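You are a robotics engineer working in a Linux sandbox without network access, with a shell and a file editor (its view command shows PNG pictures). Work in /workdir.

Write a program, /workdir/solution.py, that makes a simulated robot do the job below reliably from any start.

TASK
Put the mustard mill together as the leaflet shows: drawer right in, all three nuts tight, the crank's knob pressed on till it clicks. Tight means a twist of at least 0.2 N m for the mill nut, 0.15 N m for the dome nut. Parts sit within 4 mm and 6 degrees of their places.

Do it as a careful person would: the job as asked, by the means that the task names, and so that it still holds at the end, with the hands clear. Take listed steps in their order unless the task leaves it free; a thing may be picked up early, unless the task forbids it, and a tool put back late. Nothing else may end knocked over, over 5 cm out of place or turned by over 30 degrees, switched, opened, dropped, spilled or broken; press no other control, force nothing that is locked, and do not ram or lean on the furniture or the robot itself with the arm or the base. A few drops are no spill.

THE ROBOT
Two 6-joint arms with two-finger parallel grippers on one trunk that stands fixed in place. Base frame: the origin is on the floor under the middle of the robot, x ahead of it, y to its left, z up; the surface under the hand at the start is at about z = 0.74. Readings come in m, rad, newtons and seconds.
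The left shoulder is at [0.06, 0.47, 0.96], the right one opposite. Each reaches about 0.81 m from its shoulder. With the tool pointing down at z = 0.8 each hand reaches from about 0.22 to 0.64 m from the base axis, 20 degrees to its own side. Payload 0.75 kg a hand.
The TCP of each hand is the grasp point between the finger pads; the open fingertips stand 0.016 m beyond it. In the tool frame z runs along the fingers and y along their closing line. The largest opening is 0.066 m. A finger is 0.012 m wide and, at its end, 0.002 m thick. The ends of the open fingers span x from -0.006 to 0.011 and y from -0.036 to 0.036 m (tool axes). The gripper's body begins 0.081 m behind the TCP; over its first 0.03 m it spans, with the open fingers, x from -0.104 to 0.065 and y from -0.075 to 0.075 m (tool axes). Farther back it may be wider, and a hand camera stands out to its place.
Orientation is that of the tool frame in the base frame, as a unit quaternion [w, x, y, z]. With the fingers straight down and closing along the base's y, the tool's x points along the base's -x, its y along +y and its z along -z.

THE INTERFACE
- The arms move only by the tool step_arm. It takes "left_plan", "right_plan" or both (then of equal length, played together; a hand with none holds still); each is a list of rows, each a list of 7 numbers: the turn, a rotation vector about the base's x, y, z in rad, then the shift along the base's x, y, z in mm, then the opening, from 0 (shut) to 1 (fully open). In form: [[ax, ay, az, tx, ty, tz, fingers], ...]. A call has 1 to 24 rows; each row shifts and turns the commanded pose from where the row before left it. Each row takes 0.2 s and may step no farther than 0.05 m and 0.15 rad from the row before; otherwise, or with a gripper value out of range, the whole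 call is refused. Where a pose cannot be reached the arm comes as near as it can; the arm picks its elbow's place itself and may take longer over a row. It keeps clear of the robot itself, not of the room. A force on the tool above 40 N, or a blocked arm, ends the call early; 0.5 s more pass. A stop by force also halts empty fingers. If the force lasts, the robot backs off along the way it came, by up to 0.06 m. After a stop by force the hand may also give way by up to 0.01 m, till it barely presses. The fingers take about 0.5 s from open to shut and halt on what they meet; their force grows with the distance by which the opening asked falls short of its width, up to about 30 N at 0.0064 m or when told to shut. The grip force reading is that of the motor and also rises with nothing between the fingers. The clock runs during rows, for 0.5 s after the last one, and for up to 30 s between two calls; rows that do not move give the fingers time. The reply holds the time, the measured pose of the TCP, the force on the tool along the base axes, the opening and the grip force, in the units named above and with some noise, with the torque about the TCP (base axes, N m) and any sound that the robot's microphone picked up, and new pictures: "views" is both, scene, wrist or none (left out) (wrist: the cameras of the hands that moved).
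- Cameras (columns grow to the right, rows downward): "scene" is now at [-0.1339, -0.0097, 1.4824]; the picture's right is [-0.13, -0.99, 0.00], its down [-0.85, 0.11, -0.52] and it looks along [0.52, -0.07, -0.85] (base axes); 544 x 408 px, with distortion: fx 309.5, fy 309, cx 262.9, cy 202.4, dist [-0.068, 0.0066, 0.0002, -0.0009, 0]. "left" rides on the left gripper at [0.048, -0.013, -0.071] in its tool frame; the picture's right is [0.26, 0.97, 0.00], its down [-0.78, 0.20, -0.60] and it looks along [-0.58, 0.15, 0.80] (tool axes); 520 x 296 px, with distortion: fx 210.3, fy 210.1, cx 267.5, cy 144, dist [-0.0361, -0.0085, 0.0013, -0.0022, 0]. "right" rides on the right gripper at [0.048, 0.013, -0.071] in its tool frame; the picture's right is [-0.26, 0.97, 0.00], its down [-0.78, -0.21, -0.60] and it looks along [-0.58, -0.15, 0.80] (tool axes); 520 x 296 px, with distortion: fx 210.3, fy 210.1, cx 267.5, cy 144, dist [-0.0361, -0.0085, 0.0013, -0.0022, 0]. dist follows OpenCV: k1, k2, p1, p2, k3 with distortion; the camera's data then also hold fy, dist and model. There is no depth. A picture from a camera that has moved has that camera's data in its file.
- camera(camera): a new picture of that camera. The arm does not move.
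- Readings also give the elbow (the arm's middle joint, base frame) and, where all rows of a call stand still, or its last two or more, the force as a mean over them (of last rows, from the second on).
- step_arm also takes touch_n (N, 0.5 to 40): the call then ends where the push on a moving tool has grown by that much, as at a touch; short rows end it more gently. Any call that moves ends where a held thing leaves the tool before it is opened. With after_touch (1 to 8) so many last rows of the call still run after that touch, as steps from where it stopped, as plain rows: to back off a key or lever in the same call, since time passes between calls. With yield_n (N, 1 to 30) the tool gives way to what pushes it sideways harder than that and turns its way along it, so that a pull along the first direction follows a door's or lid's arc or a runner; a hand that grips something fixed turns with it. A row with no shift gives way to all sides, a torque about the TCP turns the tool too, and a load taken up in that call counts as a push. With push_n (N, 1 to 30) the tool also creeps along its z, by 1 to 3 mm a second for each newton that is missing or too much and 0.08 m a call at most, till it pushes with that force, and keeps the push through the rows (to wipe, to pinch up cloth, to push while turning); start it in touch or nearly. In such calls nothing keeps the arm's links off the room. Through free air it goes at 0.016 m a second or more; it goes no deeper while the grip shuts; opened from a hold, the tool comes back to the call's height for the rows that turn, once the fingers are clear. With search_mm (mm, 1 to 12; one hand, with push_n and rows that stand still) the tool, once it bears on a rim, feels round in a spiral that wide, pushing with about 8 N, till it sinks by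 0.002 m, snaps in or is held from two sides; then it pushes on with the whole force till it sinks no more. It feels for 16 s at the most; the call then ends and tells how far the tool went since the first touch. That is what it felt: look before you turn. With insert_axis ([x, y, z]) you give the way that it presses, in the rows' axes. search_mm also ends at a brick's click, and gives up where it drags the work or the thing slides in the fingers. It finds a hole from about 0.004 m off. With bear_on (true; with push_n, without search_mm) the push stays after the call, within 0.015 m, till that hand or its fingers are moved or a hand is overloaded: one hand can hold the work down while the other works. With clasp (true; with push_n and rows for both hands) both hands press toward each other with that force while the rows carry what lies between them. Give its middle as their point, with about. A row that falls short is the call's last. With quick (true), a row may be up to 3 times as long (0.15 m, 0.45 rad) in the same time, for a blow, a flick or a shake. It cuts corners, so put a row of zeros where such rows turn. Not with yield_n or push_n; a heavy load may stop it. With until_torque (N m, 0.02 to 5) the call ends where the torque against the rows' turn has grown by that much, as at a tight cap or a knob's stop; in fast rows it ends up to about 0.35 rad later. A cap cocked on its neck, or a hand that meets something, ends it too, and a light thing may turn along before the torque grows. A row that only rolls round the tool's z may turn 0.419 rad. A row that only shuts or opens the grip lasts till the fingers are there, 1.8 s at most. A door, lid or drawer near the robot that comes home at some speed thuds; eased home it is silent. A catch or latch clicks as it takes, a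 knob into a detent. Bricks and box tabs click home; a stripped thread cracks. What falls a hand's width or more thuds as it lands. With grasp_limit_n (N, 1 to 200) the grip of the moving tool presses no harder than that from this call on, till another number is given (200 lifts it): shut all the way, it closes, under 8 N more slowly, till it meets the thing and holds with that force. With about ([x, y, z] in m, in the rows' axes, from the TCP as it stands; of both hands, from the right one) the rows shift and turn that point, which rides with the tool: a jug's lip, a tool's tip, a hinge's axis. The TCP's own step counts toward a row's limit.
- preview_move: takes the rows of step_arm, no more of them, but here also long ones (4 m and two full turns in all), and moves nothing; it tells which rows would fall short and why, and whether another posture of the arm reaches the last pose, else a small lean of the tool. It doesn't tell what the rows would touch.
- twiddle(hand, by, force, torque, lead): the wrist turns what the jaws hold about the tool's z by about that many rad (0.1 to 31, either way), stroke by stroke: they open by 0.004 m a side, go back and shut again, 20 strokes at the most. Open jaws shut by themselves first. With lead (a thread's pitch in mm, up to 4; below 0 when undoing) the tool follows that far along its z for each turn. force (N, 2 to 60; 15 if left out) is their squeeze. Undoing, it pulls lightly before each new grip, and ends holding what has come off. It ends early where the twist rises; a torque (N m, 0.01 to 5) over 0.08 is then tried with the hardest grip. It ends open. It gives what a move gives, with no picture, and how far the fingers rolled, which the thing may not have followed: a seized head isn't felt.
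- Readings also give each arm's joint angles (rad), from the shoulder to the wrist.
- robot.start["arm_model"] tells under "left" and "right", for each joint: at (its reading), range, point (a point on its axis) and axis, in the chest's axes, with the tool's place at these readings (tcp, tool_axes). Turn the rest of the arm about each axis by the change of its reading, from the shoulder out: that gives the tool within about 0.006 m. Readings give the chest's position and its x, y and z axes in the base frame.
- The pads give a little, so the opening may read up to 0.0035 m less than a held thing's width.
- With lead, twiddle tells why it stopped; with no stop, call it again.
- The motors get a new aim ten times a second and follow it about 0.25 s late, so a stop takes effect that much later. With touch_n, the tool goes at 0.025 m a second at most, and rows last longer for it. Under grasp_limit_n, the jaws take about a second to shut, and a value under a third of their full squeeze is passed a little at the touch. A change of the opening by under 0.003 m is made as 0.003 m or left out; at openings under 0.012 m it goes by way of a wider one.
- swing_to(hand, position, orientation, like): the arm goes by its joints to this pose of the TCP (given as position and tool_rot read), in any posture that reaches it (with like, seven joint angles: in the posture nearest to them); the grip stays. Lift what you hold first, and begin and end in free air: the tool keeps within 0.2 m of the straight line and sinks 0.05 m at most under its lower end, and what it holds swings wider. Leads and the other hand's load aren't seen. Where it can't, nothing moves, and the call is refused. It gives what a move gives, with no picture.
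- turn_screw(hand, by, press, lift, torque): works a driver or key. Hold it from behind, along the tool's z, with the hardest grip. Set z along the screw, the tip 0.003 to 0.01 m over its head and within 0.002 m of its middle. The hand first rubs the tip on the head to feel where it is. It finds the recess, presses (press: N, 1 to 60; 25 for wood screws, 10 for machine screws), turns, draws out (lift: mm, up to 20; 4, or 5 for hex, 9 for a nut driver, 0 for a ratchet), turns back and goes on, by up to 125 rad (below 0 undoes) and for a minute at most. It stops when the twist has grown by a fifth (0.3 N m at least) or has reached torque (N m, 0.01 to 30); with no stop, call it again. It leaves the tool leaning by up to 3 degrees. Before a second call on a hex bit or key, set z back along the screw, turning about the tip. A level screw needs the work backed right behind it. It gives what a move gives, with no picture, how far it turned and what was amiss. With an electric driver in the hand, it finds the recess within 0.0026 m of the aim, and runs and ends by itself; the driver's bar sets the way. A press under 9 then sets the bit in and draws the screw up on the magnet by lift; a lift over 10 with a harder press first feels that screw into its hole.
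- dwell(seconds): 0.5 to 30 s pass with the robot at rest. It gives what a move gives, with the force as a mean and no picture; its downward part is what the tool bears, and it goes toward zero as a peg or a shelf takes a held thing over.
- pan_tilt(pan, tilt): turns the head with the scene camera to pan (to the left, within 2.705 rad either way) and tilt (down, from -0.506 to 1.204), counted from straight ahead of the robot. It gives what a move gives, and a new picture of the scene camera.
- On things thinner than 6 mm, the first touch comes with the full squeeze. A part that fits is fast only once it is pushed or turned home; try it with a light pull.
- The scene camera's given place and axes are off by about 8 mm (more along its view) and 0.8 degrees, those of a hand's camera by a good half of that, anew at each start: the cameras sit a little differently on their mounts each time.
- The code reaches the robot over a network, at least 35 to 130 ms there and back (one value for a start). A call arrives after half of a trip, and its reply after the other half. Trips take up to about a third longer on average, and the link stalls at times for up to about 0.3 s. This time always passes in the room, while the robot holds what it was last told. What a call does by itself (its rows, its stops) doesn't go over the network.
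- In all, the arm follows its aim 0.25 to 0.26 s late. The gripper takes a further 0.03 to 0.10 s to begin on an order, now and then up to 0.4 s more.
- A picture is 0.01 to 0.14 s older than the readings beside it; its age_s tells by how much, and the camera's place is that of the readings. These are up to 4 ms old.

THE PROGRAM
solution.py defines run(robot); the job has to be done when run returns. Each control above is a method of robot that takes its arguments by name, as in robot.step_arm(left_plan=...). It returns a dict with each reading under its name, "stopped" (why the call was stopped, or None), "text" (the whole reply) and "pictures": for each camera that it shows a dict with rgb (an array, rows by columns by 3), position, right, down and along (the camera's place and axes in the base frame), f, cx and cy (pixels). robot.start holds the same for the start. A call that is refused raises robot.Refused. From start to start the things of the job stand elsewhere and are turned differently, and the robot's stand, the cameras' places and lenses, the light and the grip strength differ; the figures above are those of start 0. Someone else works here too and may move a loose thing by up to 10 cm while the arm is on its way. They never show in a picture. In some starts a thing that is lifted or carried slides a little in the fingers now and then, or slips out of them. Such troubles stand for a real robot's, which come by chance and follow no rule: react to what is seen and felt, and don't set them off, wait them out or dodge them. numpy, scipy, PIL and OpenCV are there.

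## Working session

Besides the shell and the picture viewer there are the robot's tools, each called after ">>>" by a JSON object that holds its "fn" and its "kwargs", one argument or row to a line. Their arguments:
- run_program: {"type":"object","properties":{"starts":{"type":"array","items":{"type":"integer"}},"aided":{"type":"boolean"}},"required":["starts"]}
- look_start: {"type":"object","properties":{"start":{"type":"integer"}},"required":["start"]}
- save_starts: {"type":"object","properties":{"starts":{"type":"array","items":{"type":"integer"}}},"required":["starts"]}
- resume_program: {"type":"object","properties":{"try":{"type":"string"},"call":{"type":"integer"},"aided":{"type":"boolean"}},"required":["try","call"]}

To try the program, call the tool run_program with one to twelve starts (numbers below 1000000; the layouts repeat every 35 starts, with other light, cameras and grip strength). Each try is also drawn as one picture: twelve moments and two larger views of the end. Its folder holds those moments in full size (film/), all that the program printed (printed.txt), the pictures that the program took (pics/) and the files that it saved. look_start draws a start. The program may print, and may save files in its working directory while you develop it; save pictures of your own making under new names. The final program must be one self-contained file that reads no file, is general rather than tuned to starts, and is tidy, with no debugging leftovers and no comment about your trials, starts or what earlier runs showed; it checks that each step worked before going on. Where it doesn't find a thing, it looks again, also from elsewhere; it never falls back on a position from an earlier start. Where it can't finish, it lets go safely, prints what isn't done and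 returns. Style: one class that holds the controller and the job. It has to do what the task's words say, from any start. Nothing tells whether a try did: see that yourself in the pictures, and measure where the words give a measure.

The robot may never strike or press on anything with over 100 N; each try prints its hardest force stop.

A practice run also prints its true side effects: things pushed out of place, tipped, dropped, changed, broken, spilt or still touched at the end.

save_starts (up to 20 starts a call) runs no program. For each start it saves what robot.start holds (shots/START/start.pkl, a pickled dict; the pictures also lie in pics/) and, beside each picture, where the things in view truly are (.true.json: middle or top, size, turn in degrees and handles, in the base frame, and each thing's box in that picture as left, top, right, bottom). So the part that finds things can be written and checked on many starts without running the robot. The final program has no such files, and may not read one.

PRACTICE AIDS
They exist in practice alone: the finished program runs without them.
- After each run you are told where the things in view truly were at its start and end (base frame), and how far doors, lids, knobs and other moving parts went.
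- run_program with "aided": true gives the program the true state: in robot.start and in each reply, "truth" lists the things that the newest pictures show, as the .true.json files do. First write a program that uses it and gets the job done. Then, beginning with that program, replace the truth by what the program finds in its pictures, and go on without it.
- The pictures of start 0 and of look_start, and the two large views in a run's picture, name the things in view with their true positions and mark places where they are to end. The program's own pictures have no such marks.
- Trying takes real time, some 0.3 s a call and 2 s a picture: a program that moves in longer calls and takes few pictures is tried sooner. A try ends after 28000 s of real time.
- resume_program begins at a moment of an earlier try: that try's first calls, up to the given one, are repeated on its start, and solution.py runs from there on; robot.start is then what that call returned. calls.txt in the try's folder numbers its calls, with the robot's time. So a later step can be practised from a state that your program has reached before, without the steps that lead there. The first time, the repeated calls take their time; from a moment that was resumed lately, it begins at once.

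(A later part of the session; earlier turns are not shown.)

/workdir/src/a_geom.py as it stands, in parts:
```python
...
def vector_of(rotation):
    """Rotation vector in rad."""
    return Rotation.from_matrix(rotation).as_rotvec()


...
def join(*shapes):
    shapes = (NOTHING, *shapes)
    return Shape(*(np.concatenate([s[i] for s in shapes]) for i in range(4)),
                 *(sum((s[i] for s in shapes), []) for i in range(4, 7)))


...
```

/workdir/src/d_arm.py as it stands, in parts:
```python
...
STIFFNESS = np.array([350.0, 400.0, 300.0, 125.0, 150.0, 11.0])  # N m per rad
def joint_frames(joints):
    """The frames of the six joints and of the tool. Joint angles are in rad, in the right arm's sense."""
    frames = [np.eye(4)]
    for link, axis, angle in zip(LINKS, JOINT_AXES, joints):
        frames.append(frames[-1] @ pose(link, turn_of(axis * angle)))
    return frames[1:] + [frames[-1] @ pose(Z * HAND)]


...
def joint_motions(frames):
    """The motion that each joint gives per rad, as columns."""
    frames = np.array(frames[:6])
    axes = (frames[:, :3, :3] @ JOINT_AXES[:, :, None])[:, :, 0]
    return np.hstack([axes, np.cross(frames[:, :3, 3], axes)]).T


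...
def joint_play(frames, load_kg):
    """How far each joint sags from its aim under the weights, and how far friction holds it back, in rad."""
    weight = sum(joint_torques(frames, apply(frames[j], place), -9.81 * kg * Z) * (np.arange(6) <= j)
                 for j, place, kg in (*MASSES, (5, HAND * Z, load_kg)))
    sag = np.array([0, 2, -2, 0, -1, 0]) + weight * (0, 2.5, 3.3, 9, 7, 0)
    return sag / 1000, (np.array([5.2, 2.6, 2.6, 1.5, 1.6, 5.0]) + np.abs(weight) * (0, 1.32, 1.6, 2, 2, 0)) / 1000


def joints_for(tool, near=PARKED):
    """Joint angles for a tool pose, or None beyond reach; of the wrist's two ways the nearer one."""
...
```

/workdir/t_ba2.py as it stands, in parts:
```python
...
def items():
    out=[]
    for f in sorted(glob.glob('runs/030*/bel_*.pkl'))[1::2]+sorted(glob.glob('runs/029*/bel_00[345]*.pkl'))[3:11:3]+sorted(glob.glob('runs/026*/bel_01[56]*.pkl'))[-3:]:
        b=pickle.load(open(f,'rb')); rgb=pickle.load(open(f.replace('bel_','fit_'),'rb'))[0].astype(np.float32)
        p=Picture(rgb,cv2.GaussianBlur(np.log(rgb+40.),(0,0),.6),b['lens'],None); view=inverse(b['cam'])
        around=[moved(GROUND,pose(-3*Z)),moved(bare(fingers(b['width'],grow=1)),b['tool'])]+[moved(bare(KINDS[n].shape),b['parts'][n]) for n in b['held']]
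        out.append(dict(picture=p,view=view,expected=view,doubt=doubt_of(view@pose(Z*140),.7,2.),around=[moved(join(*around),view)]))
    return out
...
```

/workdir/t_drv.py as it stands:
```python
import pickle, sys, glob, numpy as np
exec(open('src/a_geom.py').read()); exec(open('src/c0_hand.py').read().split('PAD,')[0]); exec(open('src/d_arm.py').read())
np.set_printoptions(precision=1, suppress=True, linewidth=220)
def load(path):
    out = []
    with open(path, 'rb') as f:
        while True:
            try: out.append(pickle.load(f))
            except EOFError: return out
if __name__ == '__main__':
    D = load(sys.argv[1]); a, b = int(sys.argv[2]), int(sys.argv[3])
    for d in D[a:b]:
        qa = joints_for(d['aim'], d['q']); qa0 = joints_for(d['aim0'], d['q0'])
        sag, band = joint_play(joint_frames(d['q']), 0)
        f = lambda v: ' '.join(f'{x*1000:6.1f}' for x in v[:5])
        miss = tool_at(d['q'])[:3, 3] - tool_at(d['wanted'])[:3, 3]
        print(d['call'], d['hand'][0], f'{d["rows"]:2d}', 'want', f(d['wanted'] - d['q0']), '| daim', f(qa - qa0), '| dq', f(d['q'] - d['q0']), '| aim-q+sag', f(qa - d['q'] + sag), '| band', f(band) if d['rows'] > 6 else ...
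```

```bash
cd /workdir && sed -i "s|^exec(open('src/a_geom.py').read());.*|exec(''.join(open(f'src/{n}.py').read() for n in ('a_geom', 'b_fit', 'c0_hand', 'd_arm')))|" t_drv.py && python3 t_drv.py runs/042_start47/drives.pkl 0 200 | cut -c1-260 | tail -75
```

```text
36 r 20 want  618.0  885.9 -314.5  423.9 -1091.2 | daim  625.5  885.0 -330.0  415.0 -1092.3 | dq  618.4  887.3 -319.2  421.6 -1090.2 | aim-q+sag    5.7   13.5   -9.6   -5.8    1.9 | band    5.2   12.7    9.3    1.8    2.8 [0.8 0.7 1. ]
37 r  1 want    4.1   -1.5    0.5   -6.7   -0.6 | daim    4.1  -26.9    0.4  -10.3   -0.7 | dq    3.9   -0.3   -0.2   -6.9   -3.5 | aim-q+sag    5.9  -13.0   -9.0   -9.2    4.8 | band  [ 0.7  0.1 -0.1]
38 r  1 want    0.7   -1.9    2.7   -0.3   -1.0 | daim    0.7   -1.9   21.4   -0.3   -1.1 | dq    0.3   -2.4    4.7   -2.1    3.7 | aim-q+sag    6.4  -12.6    7.7   -7.4    0.0 | band  [-0.9 -0.7 -1.2]
39 r  2 want   -4.0  -27.3   45.4   22.5  -14.7 | daim  -17.5  -25.8   44.6   46.5  -10.2 | dq   -7.3  -27.8   44.1   39.9  -10.4 | aim-q+sag   -3.8  -11.1    8.0   -1.0    0.1 | band  [ 0.2 -0.2  0.8]
40 r  1 want    0.5    0.8    1.8    2.0   -2.6 | daim    0.5   25.6    1.8    2.1   -2.5 | dq   -0.3    0.3    2.2   -8.9   -3.2 | aim-q+sag   -3.1   14.2    7.6   10.0    0.8 | band  [ 0.6 -1.1 -0.2]
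41 r  3 want    8.8   23.7  -43.9  -31.3   14.7 | daim   19.3   23.6  -62.9  -36.7   20.5 | dq   11.4   20.9  -39.8  -14.1   13.6 | aim-q+sag    4.9   17.3  -15.4  -12.5    7.9 | band  [-2.2  1.7  0.5]
42 r  1 want   -6.5    3.1   -2.6    9.3    2.2 | daim  -19.8    4.1   -4.5   29.7    8.1 | dq   -8.2    4.2   -4.4   13.0    7.3 | aim-q+sag   -6.8   17.3  -15.5    4.2    8.6 | band  [ 0.1 -0.3 -0.4]
43 r  2 want  -12.6   11.5  -12.4   15.8    6.0 | daim  -12.9   11.5  -12.2   18.1    6.0 | dq  -16.1   14.1  -16.4   26.0    9.7 | aim-q+sag   -3.6   14.8  -11.2   -3.8    4.8 | band  [ 1.2 -0.3  0.1]
44 r  1 want    8.5   -4.7    7.7  -35.1  -14.2 | daim   18.9  -30.1   26.3  -38.8  -19.8 | dq   10.2   -2.0    4.4  -42.7   -8.3 | aim-q+sag    5.2  -13.3   10.8    0.2   -6.6 | band  [-0.6  0.6 -1.1]
45 r  2 want    1.0    9.7  -28.3  -17.6   16.5 | daim    1.0   35.0  -47.2  -18.0   22.2 | dq    0.8    6.6  -23.3  -11.2    6.1 | aim-q+sag    5.4   15.3  -13.1   -6.5    9.5 | band  [ 0.4 -0.2  1.1]
46 r  1 want    0.9    0.3    3.5    2.2   -3.8 | daim    0.9    0.4   22.2    2.2   -9.4 | dq    0.6    2.6    1.9   -3.6   -2.4 | aim-q+sag    5.6   13.2    7.2   -0.8    2.5 | band  [ 0.4 -0.3 -1. ]
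47 r  3 want   -9.2  -43.7   67.8   34.8  -18.0 | daim  -19.8  -68.4   68.7   41.3  -19.1 | dq  -11.2  -43.8   69.2   48.4  -21.7 | aim-q+sag   -3.0  -12.2    6.5   -7.8    5.0 | band  [ 0.6 -0.2  0.3]
48 r  1 want    1.0   -1.0    2.8    0.5   -2.0 | daim   11.4   -0.9    2.8    0.5   -2.0 | dq    5.4   -2.8    4.0   -9.6   -3.6 | aim-q+sag    3.0  -10.5    5.3    2.3    6.7 | band  [-1.3  1.1  0.4]
49 r  3 want    7.5   26.2  -32.0  -16.1    2.1 | daim    8.6   49.5  -46.1  -19.3   -1.0 | dq    8.7   26.5  -35.3  -25.6    7.4 | aim-q+sag    2.9   13.0   -5.5    8.7   -1.7 | band  [-0.3  0.3  0.3]
50 r  1 want   -0.9    0.7    0.1    2.0   -0.3 | daim  -11.3    0.7    0.1    2.0   -0.3 | dq   -6.4    1.3   -1.4   24.6   -0.5 | aim-q+sag   -2.1   12.5   -4.0  -14.0   -1.6 | band  [ 1.6 -0.7  1. ]
51 r 14 want  125.6  218.9 -519.8 -637.0  724.8 | daim  134.5  217.6 -522.3 -634.0  728.1 | dq  126.7  217.5 -517.7 -643.0  721.9 | aim-q+sag    5.7   15.4   -8.7   -1.9    3.1 | band    5.2   14.2    9.3    1.9    2.3 [ 0.4 -0.2  0.4]
52 r  1 want   -1.0   -4.6    9.5   -0.1   -5.0 | daim  -11.4  -32.8   28.0   -0.1   -9.6 | dq    0.4   -4.0   12.2   -3.0   -9.4 | aim-q+sag   -6.2  -13.5    7.0    1.0    2.8 | band  [-0.   0.5 -1. ]
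53 r  1 want   -0.7   -1.6   -0.6    0.4    2.1 | daim   -0.9   -5.0    6.1    0.3   -1.3 | dq   -1.3   -5.4    5.8    0.4   -0.6 | aim-q+sag   -5.8  -13.1    7.3    0.8    2.2 | band  [-0.5 -0.8  0. ]
54 r  1 want    2.3    9.7  -11.8   -0.6    2.4 | daim   12.7   37.9  -30.3   -0.6    2.4 | dq    5.1    6.7   -8.7   -4.6   -0.1 | aim-q+sag    1.8   18.2  -14.3    4.9    4.7 | band  [-0.7  0.6  0.9]
55 r  1 want   -5.6    5.9   -9.5   12.9    9.2 | daim  -16.0    5.9   -9.5   16.7    9.2 | dq   -8.0    9.2  -14.2   14.7   11.1 | aim-q+sag   -6.2   15.0   -9.6    6.8    2.8 | band  [ 1.2 -0.4 -0.4]
56 r  2 want    5.5   20.5  -47.6    0.2   27.7 | daim   15.9   20.4  -47.8    0.2   27.8 | dq    8.7   20.2  -47.4    1.2   29.6 | aim-q+sag    1.0   15.4   -9.9    5.8    1.0 | band  [-1.6  1.3 -0.1]
57 r  1 want   -4.0    1.5   -2.8    1.3    0.6 | daim  -14.4    1.5   -2.8    1.4    0.6 | dq   -8.0    0.4   -1.5    4.8    1.0 | aim-q+sag   -5.4   16.5  -11.3    2.2    0.6 | band  [ 0.8 -1.6  0. ]
58 r  2 want    5.2  -26.1   54.7   -8.9  -30.9 | daim   15.1  -53.6   71.8  -11.0  -33.9 | dq    8.3  -24.4   52.8  -10.8  -33.1 | aim-q+sag    1.4  -13.0    7.8    2.1   -0.1 | band  [-0.3  1.8 -0. ]
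59 r  1 want   -2.9   -4.0    6.6    0.8   -3.0 | daim  -13.3   -4.0    6.6    0.7   -3.0 | dq   -8.7   -5.4    6.1    6.4   -2.1 | aim-q+sag   -3.2  -11.6    8.2   -3.6   -1.0 | band  [ 1.3 -1.9  0.7]
60 r  2 want   -7.1   -0.1   -8.9    3.0    7.8 | daim   -5.8   -0.2  -27.1    2.7   12.2 | dq   -3.7   -2.4   -6.9   -1.8    3.4 | aim-q+sag   -5.3   -9.4  -11.9    0.9    7.8 | band  [-0.4  1.2  1. ]
61 r  1 want   -2.0   -1.7    5.9    0.4   -4.5 | daim   -2.0   -1.6   24.4    0.3   -9.2 | dq   -3.1   -0.1    1.1    1.0   -1.6 | aim-q+sag   -4.2  -11.0   11.4    0.2    0.2 | band  [ 0.7 -0.1  0.6]
62 r  2 want   -1.7  -18.8   49.3   -1.8  -30.3 | daim   -1.6  -18.7   49.8   -2.2  -30.9 | dq   -3.6  -14.6   49.6    1.1  -29.0 | aim-q+sag   -2.2  -15.3   11.5   -3.2   -1.7 | band  [ 0.1 -0.7 -2.7]
63 r  1 want    1.1    0.4   -9.5    0.3    9.1 | daim   11.5    0.3  -28.0    0.4   13.8 | dq    6.6   -3.3  -16.5   -2.3   11.6 | aim-q+sag    2.7  -11.7    0.1   -0.5    0.5 | band  [-0.8  2.8  4.6]
64 r  2 want    6.3   18.0  -16.6   -2.3   -0.4 | daim    6.4   46.1  -16.7   -2.4   -0.3 | dq    5.7   17.2   -4.9   -5.2   -0.2 | aim-q+sag    3.3   17.4  -11.7    2.3    0.3 | band  [-1.4 -2.4 -3.7]
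65 r  2 want    1.7    9.2  -27.7    0.9   18.6 | daim    1.6    9.1  -27.6    1.0   18.5 | dq    1.3   12.8  -31.4    1.7   15.7 | aim-q+sag    3.6   13.8   -8.0    1.7    3.2 | band  [ 1.   0.9 -0.6]
67 r 25 want -397.7   -0.5  204.4 1002.6   88.9 | daim -397.2    0.4  223.1 1012.1   87.7 | dq -395.8   -4.9  213.2 1003.5   83.2 | aim-q+sag    2.2   18.1    0.6    3.0    4.7 | band    5.2   13.7    8.6    2.8    1.7 [-1.3  0.4 -0.4]
68 r  1 want    0.1   -0.9    2.6    0.5   -1.2 | daim    0.1  -28.2    2.6    0.4   -1.2 | dq    0.4    0.9   -1.5    2.7    4.6 | aim-q+sag    1.9  -11.1    4.8    0.7   -1.1 | band  [-0.3  0.7  0.7]
69 r  1 want   -1.5    1.2    0.5    0.3   -0.0 | daim  -11.9   28.5    0.5    0.3   -0.0 | dq   -4.2    6.3    2.3    1.0   -3.8 | aim-q+sag   -5.8   11.2    2.9   -0.0    2.7 | band  [ 1.1 -1.2 -3.2]
70 r  1 want    5.2    9.0  -11.8   -0.2   -1.8 | daim   15.6    8.9  -29.0   -0.2   -1.8 | dq    4.1   10.1  -22.4    0.4    5.3 | aim-q+sag    5.7   10.2   -3.6   -0.7   -4.3 | band  [1.3 0.3 2.9]
71 r  1 want    0.2   -1.2   12.2    2.9   -7.5 | daim    0.2  -28.7   29.4    2.9   -7.5 | dq    0.6   -0.1    9.7    0.3   -4.3 | aim-q+sag    5.3  -18.4   16.0    1.9   -7.6 | band  [-0.2 -0.1 -0.1]
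72 r  2 want    9.0    5.7  -21.3   -3.2    4.1 | daim    7.7   33.2  -36.3   -2.8    6.9 | dq    8.3    7.1  -20.3    0.4    2.9 | aim-q+sag    4.7    7.9    0.0   -1.3   -3.6 | band  [ 0.2  0.1 -0.6]
73 r  1 want   -0.1   -1.4    0.5   -0.3    0.7 | daim   -0.1  -29.1    0.5   -0.2    0.7 | dq    0.5   -5.1    1.5   -0.7   -3.1 | aim-q+sag    4.1  -16.1   -1.0   -0.9    0.3 | band  [0.4 0.2 1.5]
74 r  2 want  -10.1  -18.5   29.7    2.0   -0.3 | daim  -20.6  -18.1   47.2    2.3   -0.5 | dq  -11.4  -21.4   40.8    1.4   -1.7 | aim-q+sag   -5.0  -13.2    5.4    0.1    1.4 | band  [-1.8 -1.5 -2. ]
75 r  1 want    1.7    5.1  -16.0   -2.7    6.1 | daim   12.1   32.4  -33.2   -2.7    6.1 | dq    2.4    6.1  -18.8   -2.2    6.8 | aim-q+sag    4.7   13.2   -8.9   -0.4    0.8 | band  [0.3 0.6 0.5]
76 r  2 want   -7.6   14.6   -6.9    1.3    0.1 | daim  -18.0   14.5   -6.7    1.4    0.1 | dq  -10.0   14.0   -1.4    3.1   -2.6 | aim-q+sag   -3.3   13.9  -14.3   -2.0    3.4 | band  [ 0.  -1.2 -1.2]
77 r  1 want    2.3   -0.3   -3.6   -0.8    0.9 | daim   12.7   -0.3   -3.6   -0.8    0.9 | dq    4.7    1.3   -6.3    0.3    1.5 | aim-q+sag    4.7   12.3  -11.6   -3.1    2.9 | band  [-0.2  1.4  0.1]
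78 r  2 want   -3.8  -23.4    9.1   -4.0   12.2 | daim  -14.2  -50.6   26.3   -3.9   12.2 | dq   -5.3  -28.5   13.9   -2.6    8.6 | aim-q+sag   -4.2  -10.0    0.9   -4.4    6.4 | band  [ 0.1 -0.8  1.3]
79 r  1 want    1.6    1.8    1.4    0.9   -3.2 | daim   12.0   29.1    1.4    0.9   -6.7 | dq    2.9    1.6    7.1   -1.7   -5.2 | aim-q+sag    4.9   17.6   -4.9   -1.8    4.9 | band  [-1.3 -0.2 -2. ]
80 r  2 want   -0.6   12.7   -6.3    1.6   -3.8 | daim  -11.0   12.6  -23.5    1.5   -3.8 | dq   -4.5   17.0  -19.3    3.5    3.8 | aim-q+sag   -1.7   13.5   -9.1   -3.7   -2.6 | band  [ 2.5 -0.6  2.2]
81 r  1 want    2.7   -5.1   16.5    3.2   -9.5 | daim   13.1  -32.4   33.7    8.7   -9.5 | dq    5.7   -7.2   19.5    6.5   -9.4 | aim-q+sag    5.8  -11.9    5.0   -1.5   -2.8 | band  [-1.6  1.5  0.6]
82 r 22 want  145.1 -542.9  789.4 -873.5 -409.6 | daim  144.8 -530.5  791.7 -881.7 -411.8 | dq  145.1 -538.9  785.1 -872.5 -410.6 | aim-q+sag    5.6  -12.1   10.7   -4.7   -1.6 | band    5.2    9.1    8.2    1.6    2.1 [ 1.3  0.8 -0.2]
83 r  1 want    0.5    1.9    0.8   -0.2   -2.7 | daim    0.5   20.0    0.8   -0.2   -2.7 | dq    2.5   -1.1    8.5   -2.4   -9.2 | aim-q+sag    3.6    8.9    3.0   -2.5    4.9 | band  [-1.3 -0.2 -0.9]
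84 r  1 want   -1.3    2.0   -6.1    0.4    4.1 | daim  -11.7    2.0  -22.5    0.4    8.3 | dq   -1.7   -0.4   -8.3   -6.8   12.3 | aim-q+sag   -6.3   11.3  -11.1    4.7    0.9 | band  [-0.  -1.4  1.2]
85 r  1 want    6.9   -3.1   -0.7   -1.4    4.1 | daim   17.3  -21.2   -0.8   -1.5    4.1 | dq    8.0   -4.2   -0.9   -1.6   -0.8 | aim-q+sag    2.9   -5.7  -11.0    4.8    5.8 | band  [0.8 0.9 0.6]
86 r  1 want   -1.2   -2.3    5.2    0.2   -2.9 | daim  -11.6   -2.3   21.5    0.2   -7.1 | dq   -5.9   -4.8    5.6    8.1   -2.8 | aim-q+sag   -2.8   -3.3    4.9   -3.1    1.5 | band  [ 0.1 -0.5  0.7]
87 r  2 want   -6.1   23.2  -19.5    2.5    3.4 | daim   -6.0   40.0  -34.1    2.3    4.9 | dq   -6.4   27.7  -21.9   -3.4    7.9 | aim-q+sag   -2.5    9.4   -7.4    2.5   -1.6 | band  [ 0.2 -1.  -1. ]
88 r  1 want    3.3   -0.9   -2.8   -0.6    3.8 | daim   13.7  -19.4   -2.8   -0.6    3.9 | dq    4.5   -4.3    0.5    1.3   -4.7 | aim-q+sag    6.7   -5.7  -10.6    0.6    7.0 | band  [0.3 1.  0.6]
89 r  2 want    6.1  -10.6   26.5   -1.9  -15.8 | daim    6.2  -10.2   43.0   -2.1  -20.2 | dq    6.8   -6.2   25.6    1.3  -15.9 | aim-q+sag    6.1   -9.8    6.6   -2.8    2.8 | band  [-0.3  0.7 -1.3]
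90 r  1 want   -2.4   -2.5   -1.8    0.7    4.3 | daim  -12.8   -2.6  -18.1    0.7    8.6 | dq   -0.4   -4.7   -0.8   -4.1    8.6 | aim-q+sag   -6.2   -7.7  -10.6    2.0    2.7 | band  [-0.9 -0.5  0.3]
91 r  1 want   -3.9    3.5    0.6    0.8   -4.2 | daim   -3.9   21.7    0.6    0.7   -8.4 | dq   -3.7    2.5   -1.7   -1.5  -13.0 | aim-q+sag   -6.5   11.5   -8.3    4.2    7.3 | band  [2.4 1.  1.4]
92 r  1 want   -2.6   -1.3    5.7    7.4    3.4 | daim   -2.6  -19.5   21.9   10.6    7.6 | dq   -1.8   -2.4   12.2    7.6    7.4 | aim-q+sag   -7.3   -5.7    1.3    7.1    7.4 | band  [-2.9 -1.2 -1.7]
93 r  3 want  -15.7  -10.6  -30.6    4.3   40.8 | daim  -16.1  -10.5  -47.3    5.4   41.1 | dq  -18.6  -10.4  -32.0   11.8   42.5 | aim-q+sag   -4.9   -5.7  -13.7    0.6    6.0 | band  [0.1 0.1 0.2]
94 r  1 want   -0.6    0.1    0.9    0.1   -1.0 | daim   -0.6    0.1    0.9    0.1   -1.0 | dq    0.0   -0.1   -1.5    0.0    1.5 | aim-q+sag   -5.4   -5.6  -11.3    0.7    3.4 | band  [0.2 0.3 0.7]
95 r  2 want   16.4    7.1    6.9   -3.7  -13.7 | daim   27.0   25.2   23.3   -7.2  -17.9 | dq   16.7   11.1    6.6   -5.3  -17.2 | aim-q+sag    4.8    8.7    5.2   -1.1    2.7 | band  [ 0.5  0.1 -1.2]
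96 r  1 want    0.4   -3.8    0.1   -0.0    3.7 | daim    0.4  -22.0    0.1   -0.0    7.9 | dq   -0.7    0.7   -1.3    0.6    8.9 | aim-q+sag    5.9  -13.9    6.6   -1.7    1.7 | band  [-0.6 -0.7 -1.4]
97 r 13 want  589.4  314.4 -317.6 -720.8  -18.0 | daim  589.0  332.6 -333.5 -725.1  -20.1 | dq  589.5  312.3 -317.6 -718.7  -24.2 | aim-q+sag    5.4   11.5   -9.0   -4.5    4.3 | band    5.2   11.8    8.3    2.3    1.7 [-0.2  1.4  0.9]
98 r  2 want   -5.0   -0.2   12.6   -7.7  -12.0 | daim  -15.3   -0.1   29.2   -7.8  -12.0 | dq   -6.7    0.9   11.1  -11.6   -7.7 | aim-q+sag   -3.2   10.4    9.0   -0.7    0.0 | band  [ 1.3 -1.   0.3]
99 r  1 want    4.1    1.3   -1.0   -0.3    2.1 | daim   14.5    1.3   -1.0   -0.3    5.5 | dq    7.6    1.0   -0.1   -1.2    8.9 | aim-q+sag    3.8   10.6    8.1    0.2   -3.4 | band  [-1.3 -0.5 -0.1]
100 r  2 want  -11.0   11.2  -19.2    5.3   -0.4 | daim  -21.5   11.1  -35.9   10.4   -0.4 | dq  -13.8   13.0  -25.8   12.7    0.7 | aim-q+sag   -3.9    9.0   -1.9   -2.2   -4.4 | band  [1.2 0.6 0.6]
101 r  1 want    1.5   -2.1    5.6   -2.2   -1.7 | daim   11.9  -25.9   22.1   -2.2   -1.8 | dq    5.3   -2.1   13.0  -13.8   -5.1 | aim-q+sag    2.7  -14.9    7.2    9.4   -1.2 | band  [-1.2 -0.2 -1.3]
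102 r  3 want    6.4  -20.6   -0.4   12.8   19.1 | daim    6.3  -20.3   -0.4   12.9   19.0 | dq    7.6  -22.9    1.6   11.2   17.9 | aim-q+sag    1.4  -12.5    5.4   11.1   -0.0 | band  [-0.5  0.2  0.6]
103 r  1 want   -1.2    1.2    0.5   -1.0   -1.9 | daim  -11.6   24.7    0.5   -1.0   -1.9 | dq   -3.5    0.8    3.6    8.3    1.1 | aim-q+sag   -6.7   11.5    2.2    1.8   -3.0 | band  [-0.8 -2.1 -1.6]
104 r  1 want    3.9   16.2   -7.8   -5.2   -4.0 | daim   14.3   16.2  -24.3   -9.8   -7.3 | dq    3.9   10.5   -6.2   -8.2  -12.6 | aim-q+sag    3.8   17.2  -15.9    0.2    2.3 | band  [0.3 1.5 2.5]
105 r  1 want   -1.1   -0.2    9.9   -6.0   -7.7 | daim  -11.5   -0.1   26.4   -6.0   -7.8 | dq   -0.0    3.9    6.8  -10.0   -5.3 | aim-q+sag   -7.7   13.2    3.6    4.1   -0.2 | band  [ 0.4  0.5 -0.6]
106 r  2 want   -6.3  -14.0    7.8    4.1    0.9 | daim   -6.3  -37.4    7.8    8.9    0.8 | dq   -9.1  -13.9    4.1   13.1    2.6 | aim-q+sag   -4.9  -10.4    7.3   -0.0   -2.0 | band  [ 0.5 -0.2  0.4]
107 r  1 want    1.1    0.3    0.9   -0.8   -0.2 | daim   11.5    0.3    0.9   -0.8   -0.3 | dq    3.9   -0.6    4.4   -2.5   -3.0 | aim-q+sag    2.7   -9.6    3.7    1.6    0.7 | band  [-1.3  0.5 -0.6]
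108 r  4 want  -27.3   26.7   22.1  -31.9  -51.1 | daim  -37.4   50.1   22.6  -37.7  -51.0 | dq  -27.5   29.4   15.6  -30.8  -44.4 | aim-q+sag   -7.3   11.4   10.5   -5.4   -5.9 | band  [1.  0.3 0.7]
109 r  1 want    1.6   -0.9    4.1   -2.3   -1.4 | daim   12.0  -24.5    4.1   -2.3   -1.4 | dq    0.8   -0.6    2.2   -7.7   -2.7 | aim-q+sag    3.9  -12.6   12.3   -0.1   -4.6 | band  [1.2 0.5 0.9]
110 r  6 want   35.2   -6.1  -40.2   30.2   53.6 | daim   35.4   -6.0  -57.3   34.5   57.8 | dq   33.8   -7.6  -36.0   33.1   54.1 | aim-q+sag    5.5  -10.8   -8.7    1.5   -0.8 | band  [-0.4 -1.6 -0.8]
111 r  1 want    0.9    3.3   -8.4    3.1    4.3 | daim    0.9   27.0   -8.4    3.1    4.3 | dq    3.3    1.6   -5.5    1.8    1.5 | aim-q+sag    3.1   14.6  -11.6    2.8    1.9 | band  [-1.1  0.6 -0. ]
```

```bash
cd /workdir && cat > t_drv2.py <<'EOF'
from t_drv import *
D = load(sys.argv[1]); a, b = int(sys.argv[2]), int(sys.argv[3])
f = lambda v: ' '.join(f'{x*1000:6.1f}' for x in v)
for d in D[a:b]:
    qa = joints_for(d['aim'], d['q'])
    fr = joint_frames(d['q']); sag, band = joint_play(fr, 0)
    F, T = np.array(d['F']), np.array(d['T']); p = fr[-1][:3, 3]
    tau = np.concatenate([np.cross(p, F) + 1000 * T, F]) @ joint_motions(fr) / 1000
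    lagF = -tau / STIFFNESS
    rot = vector_of(d['aim'][:3, :3] @ d['aim0'][:3, :3].T)
    print(d['call'], d['hand'][0], f'{d["rows"]:2d}', 'lag', f(qa - d['q'] + sag), '| lagF', f(lagF), '| diff', f(qa - d['q'] + sag - lagF), '| rot', f(rot), '| q5', round(d['q'][4], 2))
EOF
python3 t_drv2.py runs/042_start47/drives.pkl 0 200 | cut -c1-260 | tail -75 | head -62; python3 -c "
import pickle; d=pickle.load(open('/workdir/shots/0/start.pkl','rb')); print({k:v for k,v in d.items() if k.startswith('left')})"
```

```text
36 r 20 lag    5.7   13.5   -9.6   -5.8    1.9    6.5 | lagF    0.3    1.7   -3.7    0.8   -5.1   -0.1 | diff    5.4   11.8   -6.0   -6.5    7.0    6.6 | rot  207.3 -566.5  876.5 | q5 0.41
37 r  1 lag    5.9  -13.0   -9.0   -9.2    4.8   15.2 | lagF    1.6   -7.3   -6.8    1.9   -3.0    1.7 | diff    4.3   -5.7   -2.1  -11.1    7.7   13.5 | rot   17.4  -17.1   -5.3 | q5 0.41
38 r  1 lag    6.4  -12.6    7.7   -7.4    0.0   12.4 | lagF    2.7   -3.2    8.2    0.2   10.0    4.6 | diff    3.7   -9.4   -0.5   -7.6  -10.0    7.8 | rot  -10.8   15.2    0.0 | q5 0.41
39 r  2 lag   -3.8  -11.1    8.0   -1.0    0.1    2.1 | lagF    0.2   -2.6    8.9   -1.2    9.6    1.1 | diff   -4.0   -8.5   -0.9    0.3   -9.5    1.0 | rot    0.0    0.0    0.0 | q5 0.4
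40 r  1 lag   -3.1   14.2    7.6   10.0    0.8   -8.5 | lagF   -0.6    4.7    5.8   -0.4    3.5    9.3 | diff   -2.5    9.5    1.9   10.5   -2.7  -17.8 | rot  -14.1   20.5    0.0 | q5 0.4
41 r  3 lag    4.9   17.3  -15.4  -12.5    7.9   12.2 | lagF   -0.5   -0.5  -10.4    1.8  -10.1    2.9 | diff    5.4   17.8   -5.0  -14.3   17.9    9.3 | rot   11.2   -7.2    7.4 | q5 0.41
42 r  1 lag   -6.8   17.3  -15.5    4.2    8.6   -9.0 | lagF   -4.6   -0.6  -10.5   -0.2  -11.6   -5.8 | diff   -2.2   17.9   -5.0    4.4   20.2   -3.2 | rot    0.0    0.0    0.0 | q5 0.42
43 r  2 lag   -3.6   14.8  -11.2   -3.8    4.8    1.3 | lagF   -4.2    0.1  -10.8    0.4  -12.3   -1.0 | diff    0.7   14.8   -0.4   -4.2   17.1    2.4 | rot    0.0    0.0    0.0 | q5 0.43
44 r  1 lag    5.2  -13.3   10.8    0.2   -6.6   -0.2 | lagF    3.3   -3.6    8.6    0.2   11.0    4.9 | diff    1.9   -9.6    2.2    0.0  -17.7   -5.1 | rot    0.9  -16.2   -4.1 | q5 0.42
45 r  2 lag    5.4   15.3  -13.1   -6.5    9.5    7.7 | lagF    0.4    0.1   -9.9    2.1   -9.7    3.9 | diff    5.0   15.2   -3.2   -8.6   19.2    3.8 | rot   -5.7   10.0    2.2 | q5 0.43
46 r  1 lag    5.6   13.2    7.2   -0.8    2.5    2.3 | lagF    2.0    4.8    5.9   -0.0    4.1    2.1 | diff    3.7    8.3    1.3   -0.7   -1.6    0.3 | rot   -8.5   10.7   -2.0 | q5 0.43
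47 r  3 lag   -3.0  -12.2    6.5   -7.8    5.0    8.9 | lagF    0.7   -2.7    8.9   -1.3    9.7   -0.7 | diff   -3.7   -9.6   -2.4   -6.6   -4.7    9.6 | rot   11.6  -24.1   -5.1 | q5 0.4
48 r  1 lag    3.0  -10.5    5.3    2.3    6.7   -6.0 | lagF    2.9   -3.3    6.7   -0.1    8.4    1.2 | diff    0.2   -7.2   -1.5    2.4   -1.8   -7.1 | rot    0.0    0.1   10.4 | q5 0.4
49 r  3 lag    2.9   13.0   -5.5    8.7   -1.7   -2.6 | lagF   -0.4    0.2   -9.3    1.5  -10.2    2.7 | diff    3.3   12.9    3.8    7.2    8.6   -5.4 | rot   -1.1    8.6   -5.3 | q5 0.41
50 r  1 lag   -2.1   12.5   -4.0  -14.0   -1.6   12.5 | lagF   -2.6    3.1   -3.7   -0.3   -6.7   -1.2 | diff    0.5    9.4   -0.4  -13.6    5.1   13.7 | rot   -0.1   -0.0  -10.4 | q5 0.41
51 r 14 lag    5.7   15.4   -8.7   -1.9    3.1    5.1 | lagF    3.2   -0.8   -7.8    1.5  -12.8    7.0 | diff    2.5   16.2   -0.9   -3.4   15.9   -1.8 | rot -200.3  384.5 -586.7 | q5 1.13
52 r  1 lag   -6.2  -13.5    7.0    1.0    2.8   -2.0 | lagF   -1.1    0.1   13.3    1.3   22.5    6.6 | diff   -5.0  -13.6   -6.2   -0.3  -19.6   -8.6 | rot    9.5  -10.6   -9.4 | q5 1.12
53 r  1 lag   -5.8  -13.1    7.3    0.8    2.2   -1.4 | lagF   -2.4    1.9   14.8    0.1   23.0    3.2 | diff   -3.3  -15.0   -7.4    0.7  -20.8   -4.6 | rot    0.0    0.0    0.0 | q5 1.12
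54 r  1 lag    1.8   18.2  -14.3    4.9    4.7   -7.7 | lagF    1.0   -2.6  -13.7   -1.4  -20.1    1.5 | diff    0.7   20.8   -0.6    6.3   24.9   -9.2 | rot   -6.4    7.3   10.4 | q5 1.12
55 r  1 lag   -6.2   15.0   -9.6    6.8    2.8  -11.0 | lagF    1.2   -1.6   -9.3   -0.7  -14.0   -9.8 | diff   -7.4   16.5   -0.3    7.5   16.8   -1.3 | rot   -1.5   12.0    5.9 | q5 1.13
56 r  2 lag    1.0   15.4   -9.9    5.8    1.0   -9.5 | lagF    3.8   -4.0  -15.3    0.9  -21.9    2.2 | diff   -2.8   19.4    5.4    4.9   22.9  -11.7 | rot    0.2   -0.1   10.2 | q5 1.16
57 r  1 lag   -5.4   16.5  -11.3    2.2    0.6   -0.5 | lagF   -0.9   -2.0  -10.0   -2.7  -15.7   -6.4 | diff   -4.5   18.5   -1.2    5.0   16.4    5.8 | rot   -0.2   -0.1  -10.5 | q5 1.16
58 r  2 lag    1.4  -13.0    7.8    2.1   -0.1    0.5 | lagF    0.2    2.0   15.3    2.7   23.0    6.7 | diff    1.1  -15.0   -7.5   -0.5  -23.1   -6.2 | rot   13.4  -14.9   -5.5 | q5 1.13
59 r  1 lag   -3.2  -11.6    8.2   -3.6   -1.0   -0.2 | lagF   -1.6    0.7   13.7    0.8   21.7   -4.9 | diff   -1.6  -12.3   -5.5   -4.4  -22.7    4.7 | rot   -0.2   -0.1  -10.4 | q5 1.13
60 r  2 lag   -5.3   -9.4  -11.9    0.9    7.8   -3.1 | lagF   -1.8   -8.7   -7.2   -4.2   -1.8  -13.5 | diff   -3.5   -0.7   -4.7    5.0    9.6   10.4 | rot    5.0  -11.9    8.1 | q5 1.13
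61 r  1 lag   -4.2  -11.0   11.4    0.2    0.2   -1.3 | lagF   -2.7    2.0   13.6   -0.0   20.4   -5.3 | diff   -1.5  -13.0   -2.2    0.2  -20.2    3.9 | rot   -9.3   10.5    0.9 | q5 1.13
62 r  2 lag   -2.2  -15.3   11.5   -3.2   -1.7    5.3 | lagF   -1.2    0.1   12.5    0.6   20.0   -0.7 | diff   -1.0  -15.4   -1.0   -3.7  -21.7    6.0 | rot    0.0    0.0    0.0 | q5 1.1
63 r  1 lag    2.7  -11.7    0.1   -0.5    0.5    0.6 | lagF   -0.8   -1.3    7.2    0.3   13.0    1.3 | diff    3.4  -10.4   -7.1   -0.8  -12.5   -0.7 | rot    9.2  -10.6    9.3 | q5 1.11
64 r  2 lag    3.3   17.4  -11.7    2.3    0.3   -0.9 | lagF    2.0   -3.6  -13.9   -0.2  -19.8    9.9 | diff    1.3   21.0    2.2    2.5   20.1  -10.8 | rot  -14.5   22.2   -9.1 | q5 1.11
65 r  2 lag    3.6   13.8   -8.0    1.7    3.2   -0.7 | lagF    1.8   -4.7  -15.0   -1.1  -19.7    0.9 | diff    1.9   18.5    7.0    2.8   22.8   -1.6 | rot    0.0    0.0    0.0 | q5 1.13
67 r 25 lag    2.2   18.1    0.6    3.0    4.7   -2.8 | lagF    2.4    5.2    5.1   -3.0    1.4   -5.1 | diff   -0.2   12.9   -4.5    6.0    3.3    2.3 | rot  319.8 -264.4 1460.2 | q5 1.21
68 r  1 lag    1.9  -11.1    4.8    0.7   -1.1   -0.8 | lagF    4.7   -1.9    6.9   -1.4   13.9   -3.8 | diff   -2.8   -9.2   -2.1    2.1  -15.0    3.0 | rot    9.0  -25.7    0.0 | q5 1.21
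69 r  1 lag   -5.8   11.2    2.9   -0.0    2.7    0.3 | lagF   -2.4    0.5   -4.7    1.1   -8.3   -1.8 | diff   -3.4   10.8    7.6   -1.1   11.0    2.1 | rot   -9.0   25.8  -10.4 | q5 1.21
70 r  1 lag    5.7   10.2   -3.6   -0.7   -4.3    3.6 | lagF   -4.4   -1.3  -11.2    6.6  -16.6    7.3 | diff   10.0   11.5    7.6   -7.3   12.3   -3.6 | rot    5.0   -9.3    3.3 | q5 1.21
71 r  1 lag    5.3  -18.4   16.0    1.9   -7.6   -5.4 | lagF    7.3   -0.3   11.2   -4.7   19.4  -11.7 | diff   -1.9  -18.1    4.8    6.7  -27.0    6.3 | rot    4.1  -16.7    7.2 | q5 1.21
72 r  2 lag    4.7    7.9    0.0   -1.3   -3.6    4.3 | lagF   -4.5   -1.2  -11.6    6.0  -17.6    5.6 | diff    9.2    9.1   11.6   -7.4   14.0   -1.2 | rot   -3.8   19.1   -4.8 | q5 1.21
73 r  1 lag    4.1  -16.1   -1.0   -0.9    0.3    4.0 | lagF    3.3   -5.9   -1.1    4.4    6.8    1.7 | diff    0.8  -10.3    0.1   -5.3   -6.5    2.3 | rot    9.5  -26.0   -0.0 | q5 1.21
74 r  2 lag   -5.0  -13.2    5.4    0.1    1.4    1.5 | lagF    5.0   -1.7   10.2   -4.4   19.0   -8.0 | diff  -10.1  -11.5   -4.8    4.5  -17.6    9.5 | rot   -5.7    9.5   -3.2 | q5 1.21
75 r  1 lag    4.7   13.2   -8.9   -0.4    0.8    5.4 | lagF   -4.6   -1.6  -11.6    6.4  -17.1   10.1 | diff    9.3   14.8    2.7   -6.7   17.9   -4.7 | rot   -3.9   16.6    3.2 | q5 1.22
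76 r  2 lag   -3.3   13.9  -14.3   -2.0    3.4    6.1 | lagF   -5.9   -0.7  -10.8    4.7  -17.7   -5.4 | diff    2.6   14.6   -3.5   -6.7   21.1   11.5 | rot    0.5   -7.0   -3.2 | q5 1.21
77 r  1 lag    4.7   12.3  -11.6   -3.1    2.9   13.5 | lagF   -6.6   -0.5   -9.7    4.5  -16.5   12.0 | diff   11.3   12.9   -1.9   -7.6   19.4    1.5 | rot   -0.7    7.0    3.3 | q5 1.21
78 r  2 lag   -4.2  -10.0    0.9   -4.4    6.4    6.2 | lagF    5.8   -2.4   10.4   -3.6   21.3    7.8 | diff  -10.0   -7.6   -9.5   -0.8  -14.8   -1.6 | rot    3.2   -9.6  -10.6 | q5 1.22
79 r  1 lag    4.9   17.6   -4.9   -1.8    4.9    3.8 | lagF   -1.2    2.5   -0.7   -0.8   -4.0    0.7 | diff    6.1   15.1   -4.2   -1.0    9.0    3.1 | rot   -8.6   23.4    8.0 | q5 1.22
80 r  2 lag   -1.7   13.5   -9.1   -3.7   -2.6   -0.6 | lagF   -4.4   -0.1  -10.5    5.9  -16.9   -3.2 | diff    2.7   13.6    1.4   -9.6   14.3    2.6 | rot    6.3  -23.3   -3.2 | q5 1.22
81 r  1 lag    5.8  -11.9    5.0   -1.5   -2.8    5.7 | lagF    5.4   -2.1   10.2   -3.5   19.7   -6.2 | diff    0.4   -9.8   -5.2    2.0  -22.5   11.9 | rot    8.3   -7.9    9.0 | q5 1.21
82 r 22 lag    5.6  -12.1   10.7   -4.7   -1.6   10.7 | lagF    0.6    0.3    9.7    1.0   10.9    3.7 | diff    5.0  -12.5    1.0   -5.8  -12.5    7.0 | rot -498.8  354.9 -1363.8 | q5 0.8
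83 r  1 lag    3.6    8.9    3.0   -2.5    4.9    3.2 | lagF   -0.5    3.4    4.7   -0.1    1.9    0.9 | diff    4.2    5.5   -1.7   -2.4    2.9    2.3 | rot   -8.3   16.0    0.1 | q5 0.79
84 r  1 lag   -6.3   11.3  -11.1    4.7    0.9   -4.5 | lagF    0.7   -2.1  -11.2    0.2  -11.2    2.6 | diff   -7.0   13.4    0.1    4.5   12.0   -7.1 | rot    5.3  -10.8  -10.6 | q5 0.8
85 r  1 lag    2.9   -5.7  -11.0    4.8    5.8   -3.8 | lagF    0.1   -4.8   -3.5    0.9    1.1    9.1 | diff    2.8   -0.9   -7.5    3.9    4.7  -13.0 | rot    8.7  -16.0   10.4 | q5 0.8
86 r  1 lag   -2.8   -3.3    4.9   -3.1    1.5   -4.5 | lagF   -0.2    0.0    7.8   -0.4    9.8   -7.1 | diff   -2.7   -3.3   -3.0   -2.7   -8.3    2.5 | rot   -5.6   10.8  -10.2 | q5 0.8
87 r  2 lag   -2.5    9.4   -7.4    2.5   -1.6   -4.7 | lagF   -0.9   -1.5  -10.6   -1.7  -10.9   -5.0 | diff   -1.6   10.9    3.2    4.3    9.3    0.3 | rot   -9.4    8.5   20.9 | q5 0.81
88 r  1 lag    6.7   -5.7  -10.6    0.6    7.0   -2.9 | lagF    0.9   -4.7   -3.4    0.5    1.2   -5.1 | diff    5.9   -0.9   -7.2    0.1    5.9    2.2 | rot    8.6  -16.4   10.4 | q5 0.8
89 r  2 lag    6.1   -9.8    6.6   -2.8    2.8    6.5 | lagF   -0.1   -0.2    9.8    1.2   11.4    9.0 | diff    6.2   -9.6   -3.2   -4.1   -8.7   -2.5 | rot   -3.2   11.9   -9.4 | q5 0.79
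90 r  1 lag   -6.2   -7.7  -10.6    2.0    2.7    1.7 | lagF   -0.9   -4.2   -3.2   -1.1    0.3    2.2 | diff   -5.4   -3.5   -7.4    3.1    2.3   -0.5 | rot    5.3  -10.8  -10.7 | q5 0.8
91 r  1 lag   -6.5   11.5   -8.3    4.2    7.3  -10.1 | lagF    0.2   -0.3   -6.8   -0.3   -7.7   -3.9 | diff   -6.6   11.8   -1.5    4.5   15.0   -6.2 | rot   -8.7   11.7   10.0 | q5 0.78
92 r  1 lag   -7.3   -5.7    1.3    7.1    7.4   -3.5 | lagF   -1.1   -0.0    9.7   -0.0   11.9    8.5 | diff   -6.2   -5.7   -8.4    7.1   -4.5  -12.0 | rot    3.4   12.9   -8.9 | q5 0.79
93 r  3 lag   -4.9   -5.7  -13.7    0.6    6.0   -0.6 | lagF   -0.2   -4.4   -3.9   -0.4    0.7   -1.7 | diff   -4.6   -1.3   -9.8    1.0    5.3    1.0 | rot    6.7  -14.7   -0.2 | q5 0.83
94 r  1 lag   -5.4   -5.6  -11.3    0.7    3.4   -1.2 | lagF   -1.9   -5.0   -6.0   -2.2   -1.3    0.3 | diff   -3.5   -0.5   -5.4    3.0    4.7   -1.5 | rot    0.0    0.0    0.0 | q5 0.84
95 r  2 lag    4.8    8.7    5.2   -1.1    2.7    3.7 | lagF    1.3    3.0    4.2    2.0    1.9    8.0 | diff    3.5    5.7    1.1   -3.2    0.8   -4.3 | rot  -13.2   26.8    2.5 | q5 0.82
96 r  1 lag    5.9  -13.9    6.6   -1.7    1.7    2.9 | lagF    0.0   -1.2    5.0    0.2    8.0    4.0 | diff    5.9  -12.8    1.5   -1.9   -6.3   -1.1 | rot    6.3  -12.4   -0.2 | q5 0.83
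97 r 13 lag    5.4   11.5   -9.0   -4.5    4.3    3.8 | lagF    4.0   -1.4  -10.8   -3.4  -12.2    4.3 | diff    1.4   12.9    1.8   -1.1   16.5   -0.4 | rot  124.7 -417.1 -334.0 | q5 0.8
98 r  2 lag   -3.2   10.4    9.0   -0.7    0.0    0.3 | lagF   -0.5    3.1    4.2    2.4    1.4    4.2 | diff   -2.7    7.3    4.8   -3.1   -1.4   -4.0 | rot  -14.5    8.3  -10.2 | q5 0.8
{'left_position': [0.3199, 0.1518, 1.0512], 'left_tool_rot': [-0.007, 0.001, 1.0, 0.009], 'left_force': [0.3, 0.4, 0.4], 'left_ft_torque': [-0.04, 0.02, 0.0], 'left_gripper_width': 0.066, 'left_gripper_force': 0.2, 'left_joint angles': [0.885, 0.192, 0.0, 1.353, 0.0, 1.62, 0.883], 'left_elbow': [0.133, 0.38, 1.2429]}
```

```bash
cd /workdir && ls runs/042_start47 | head -20; sed -n 45,52p runs/042_start47/calls.txt | cut -c1-400
```

```text
calls.txt
ck_mill.pkl
drives.pkl
film
film.png
fit_0008.pkl
fit_0010.pkl
fit_0014.pkl
fit_0016.pkl
log.txt
pics
printed.txt
solution.py
45 83.6 s step_arm
46 84.4 s step_arm
47 85.6 s step_arm
48 86.4 s step_arm
49 87.7 s step_arm
50 88.5 s step_arm
51 91.9 s step_arm
52 92.7 s step_arm
```

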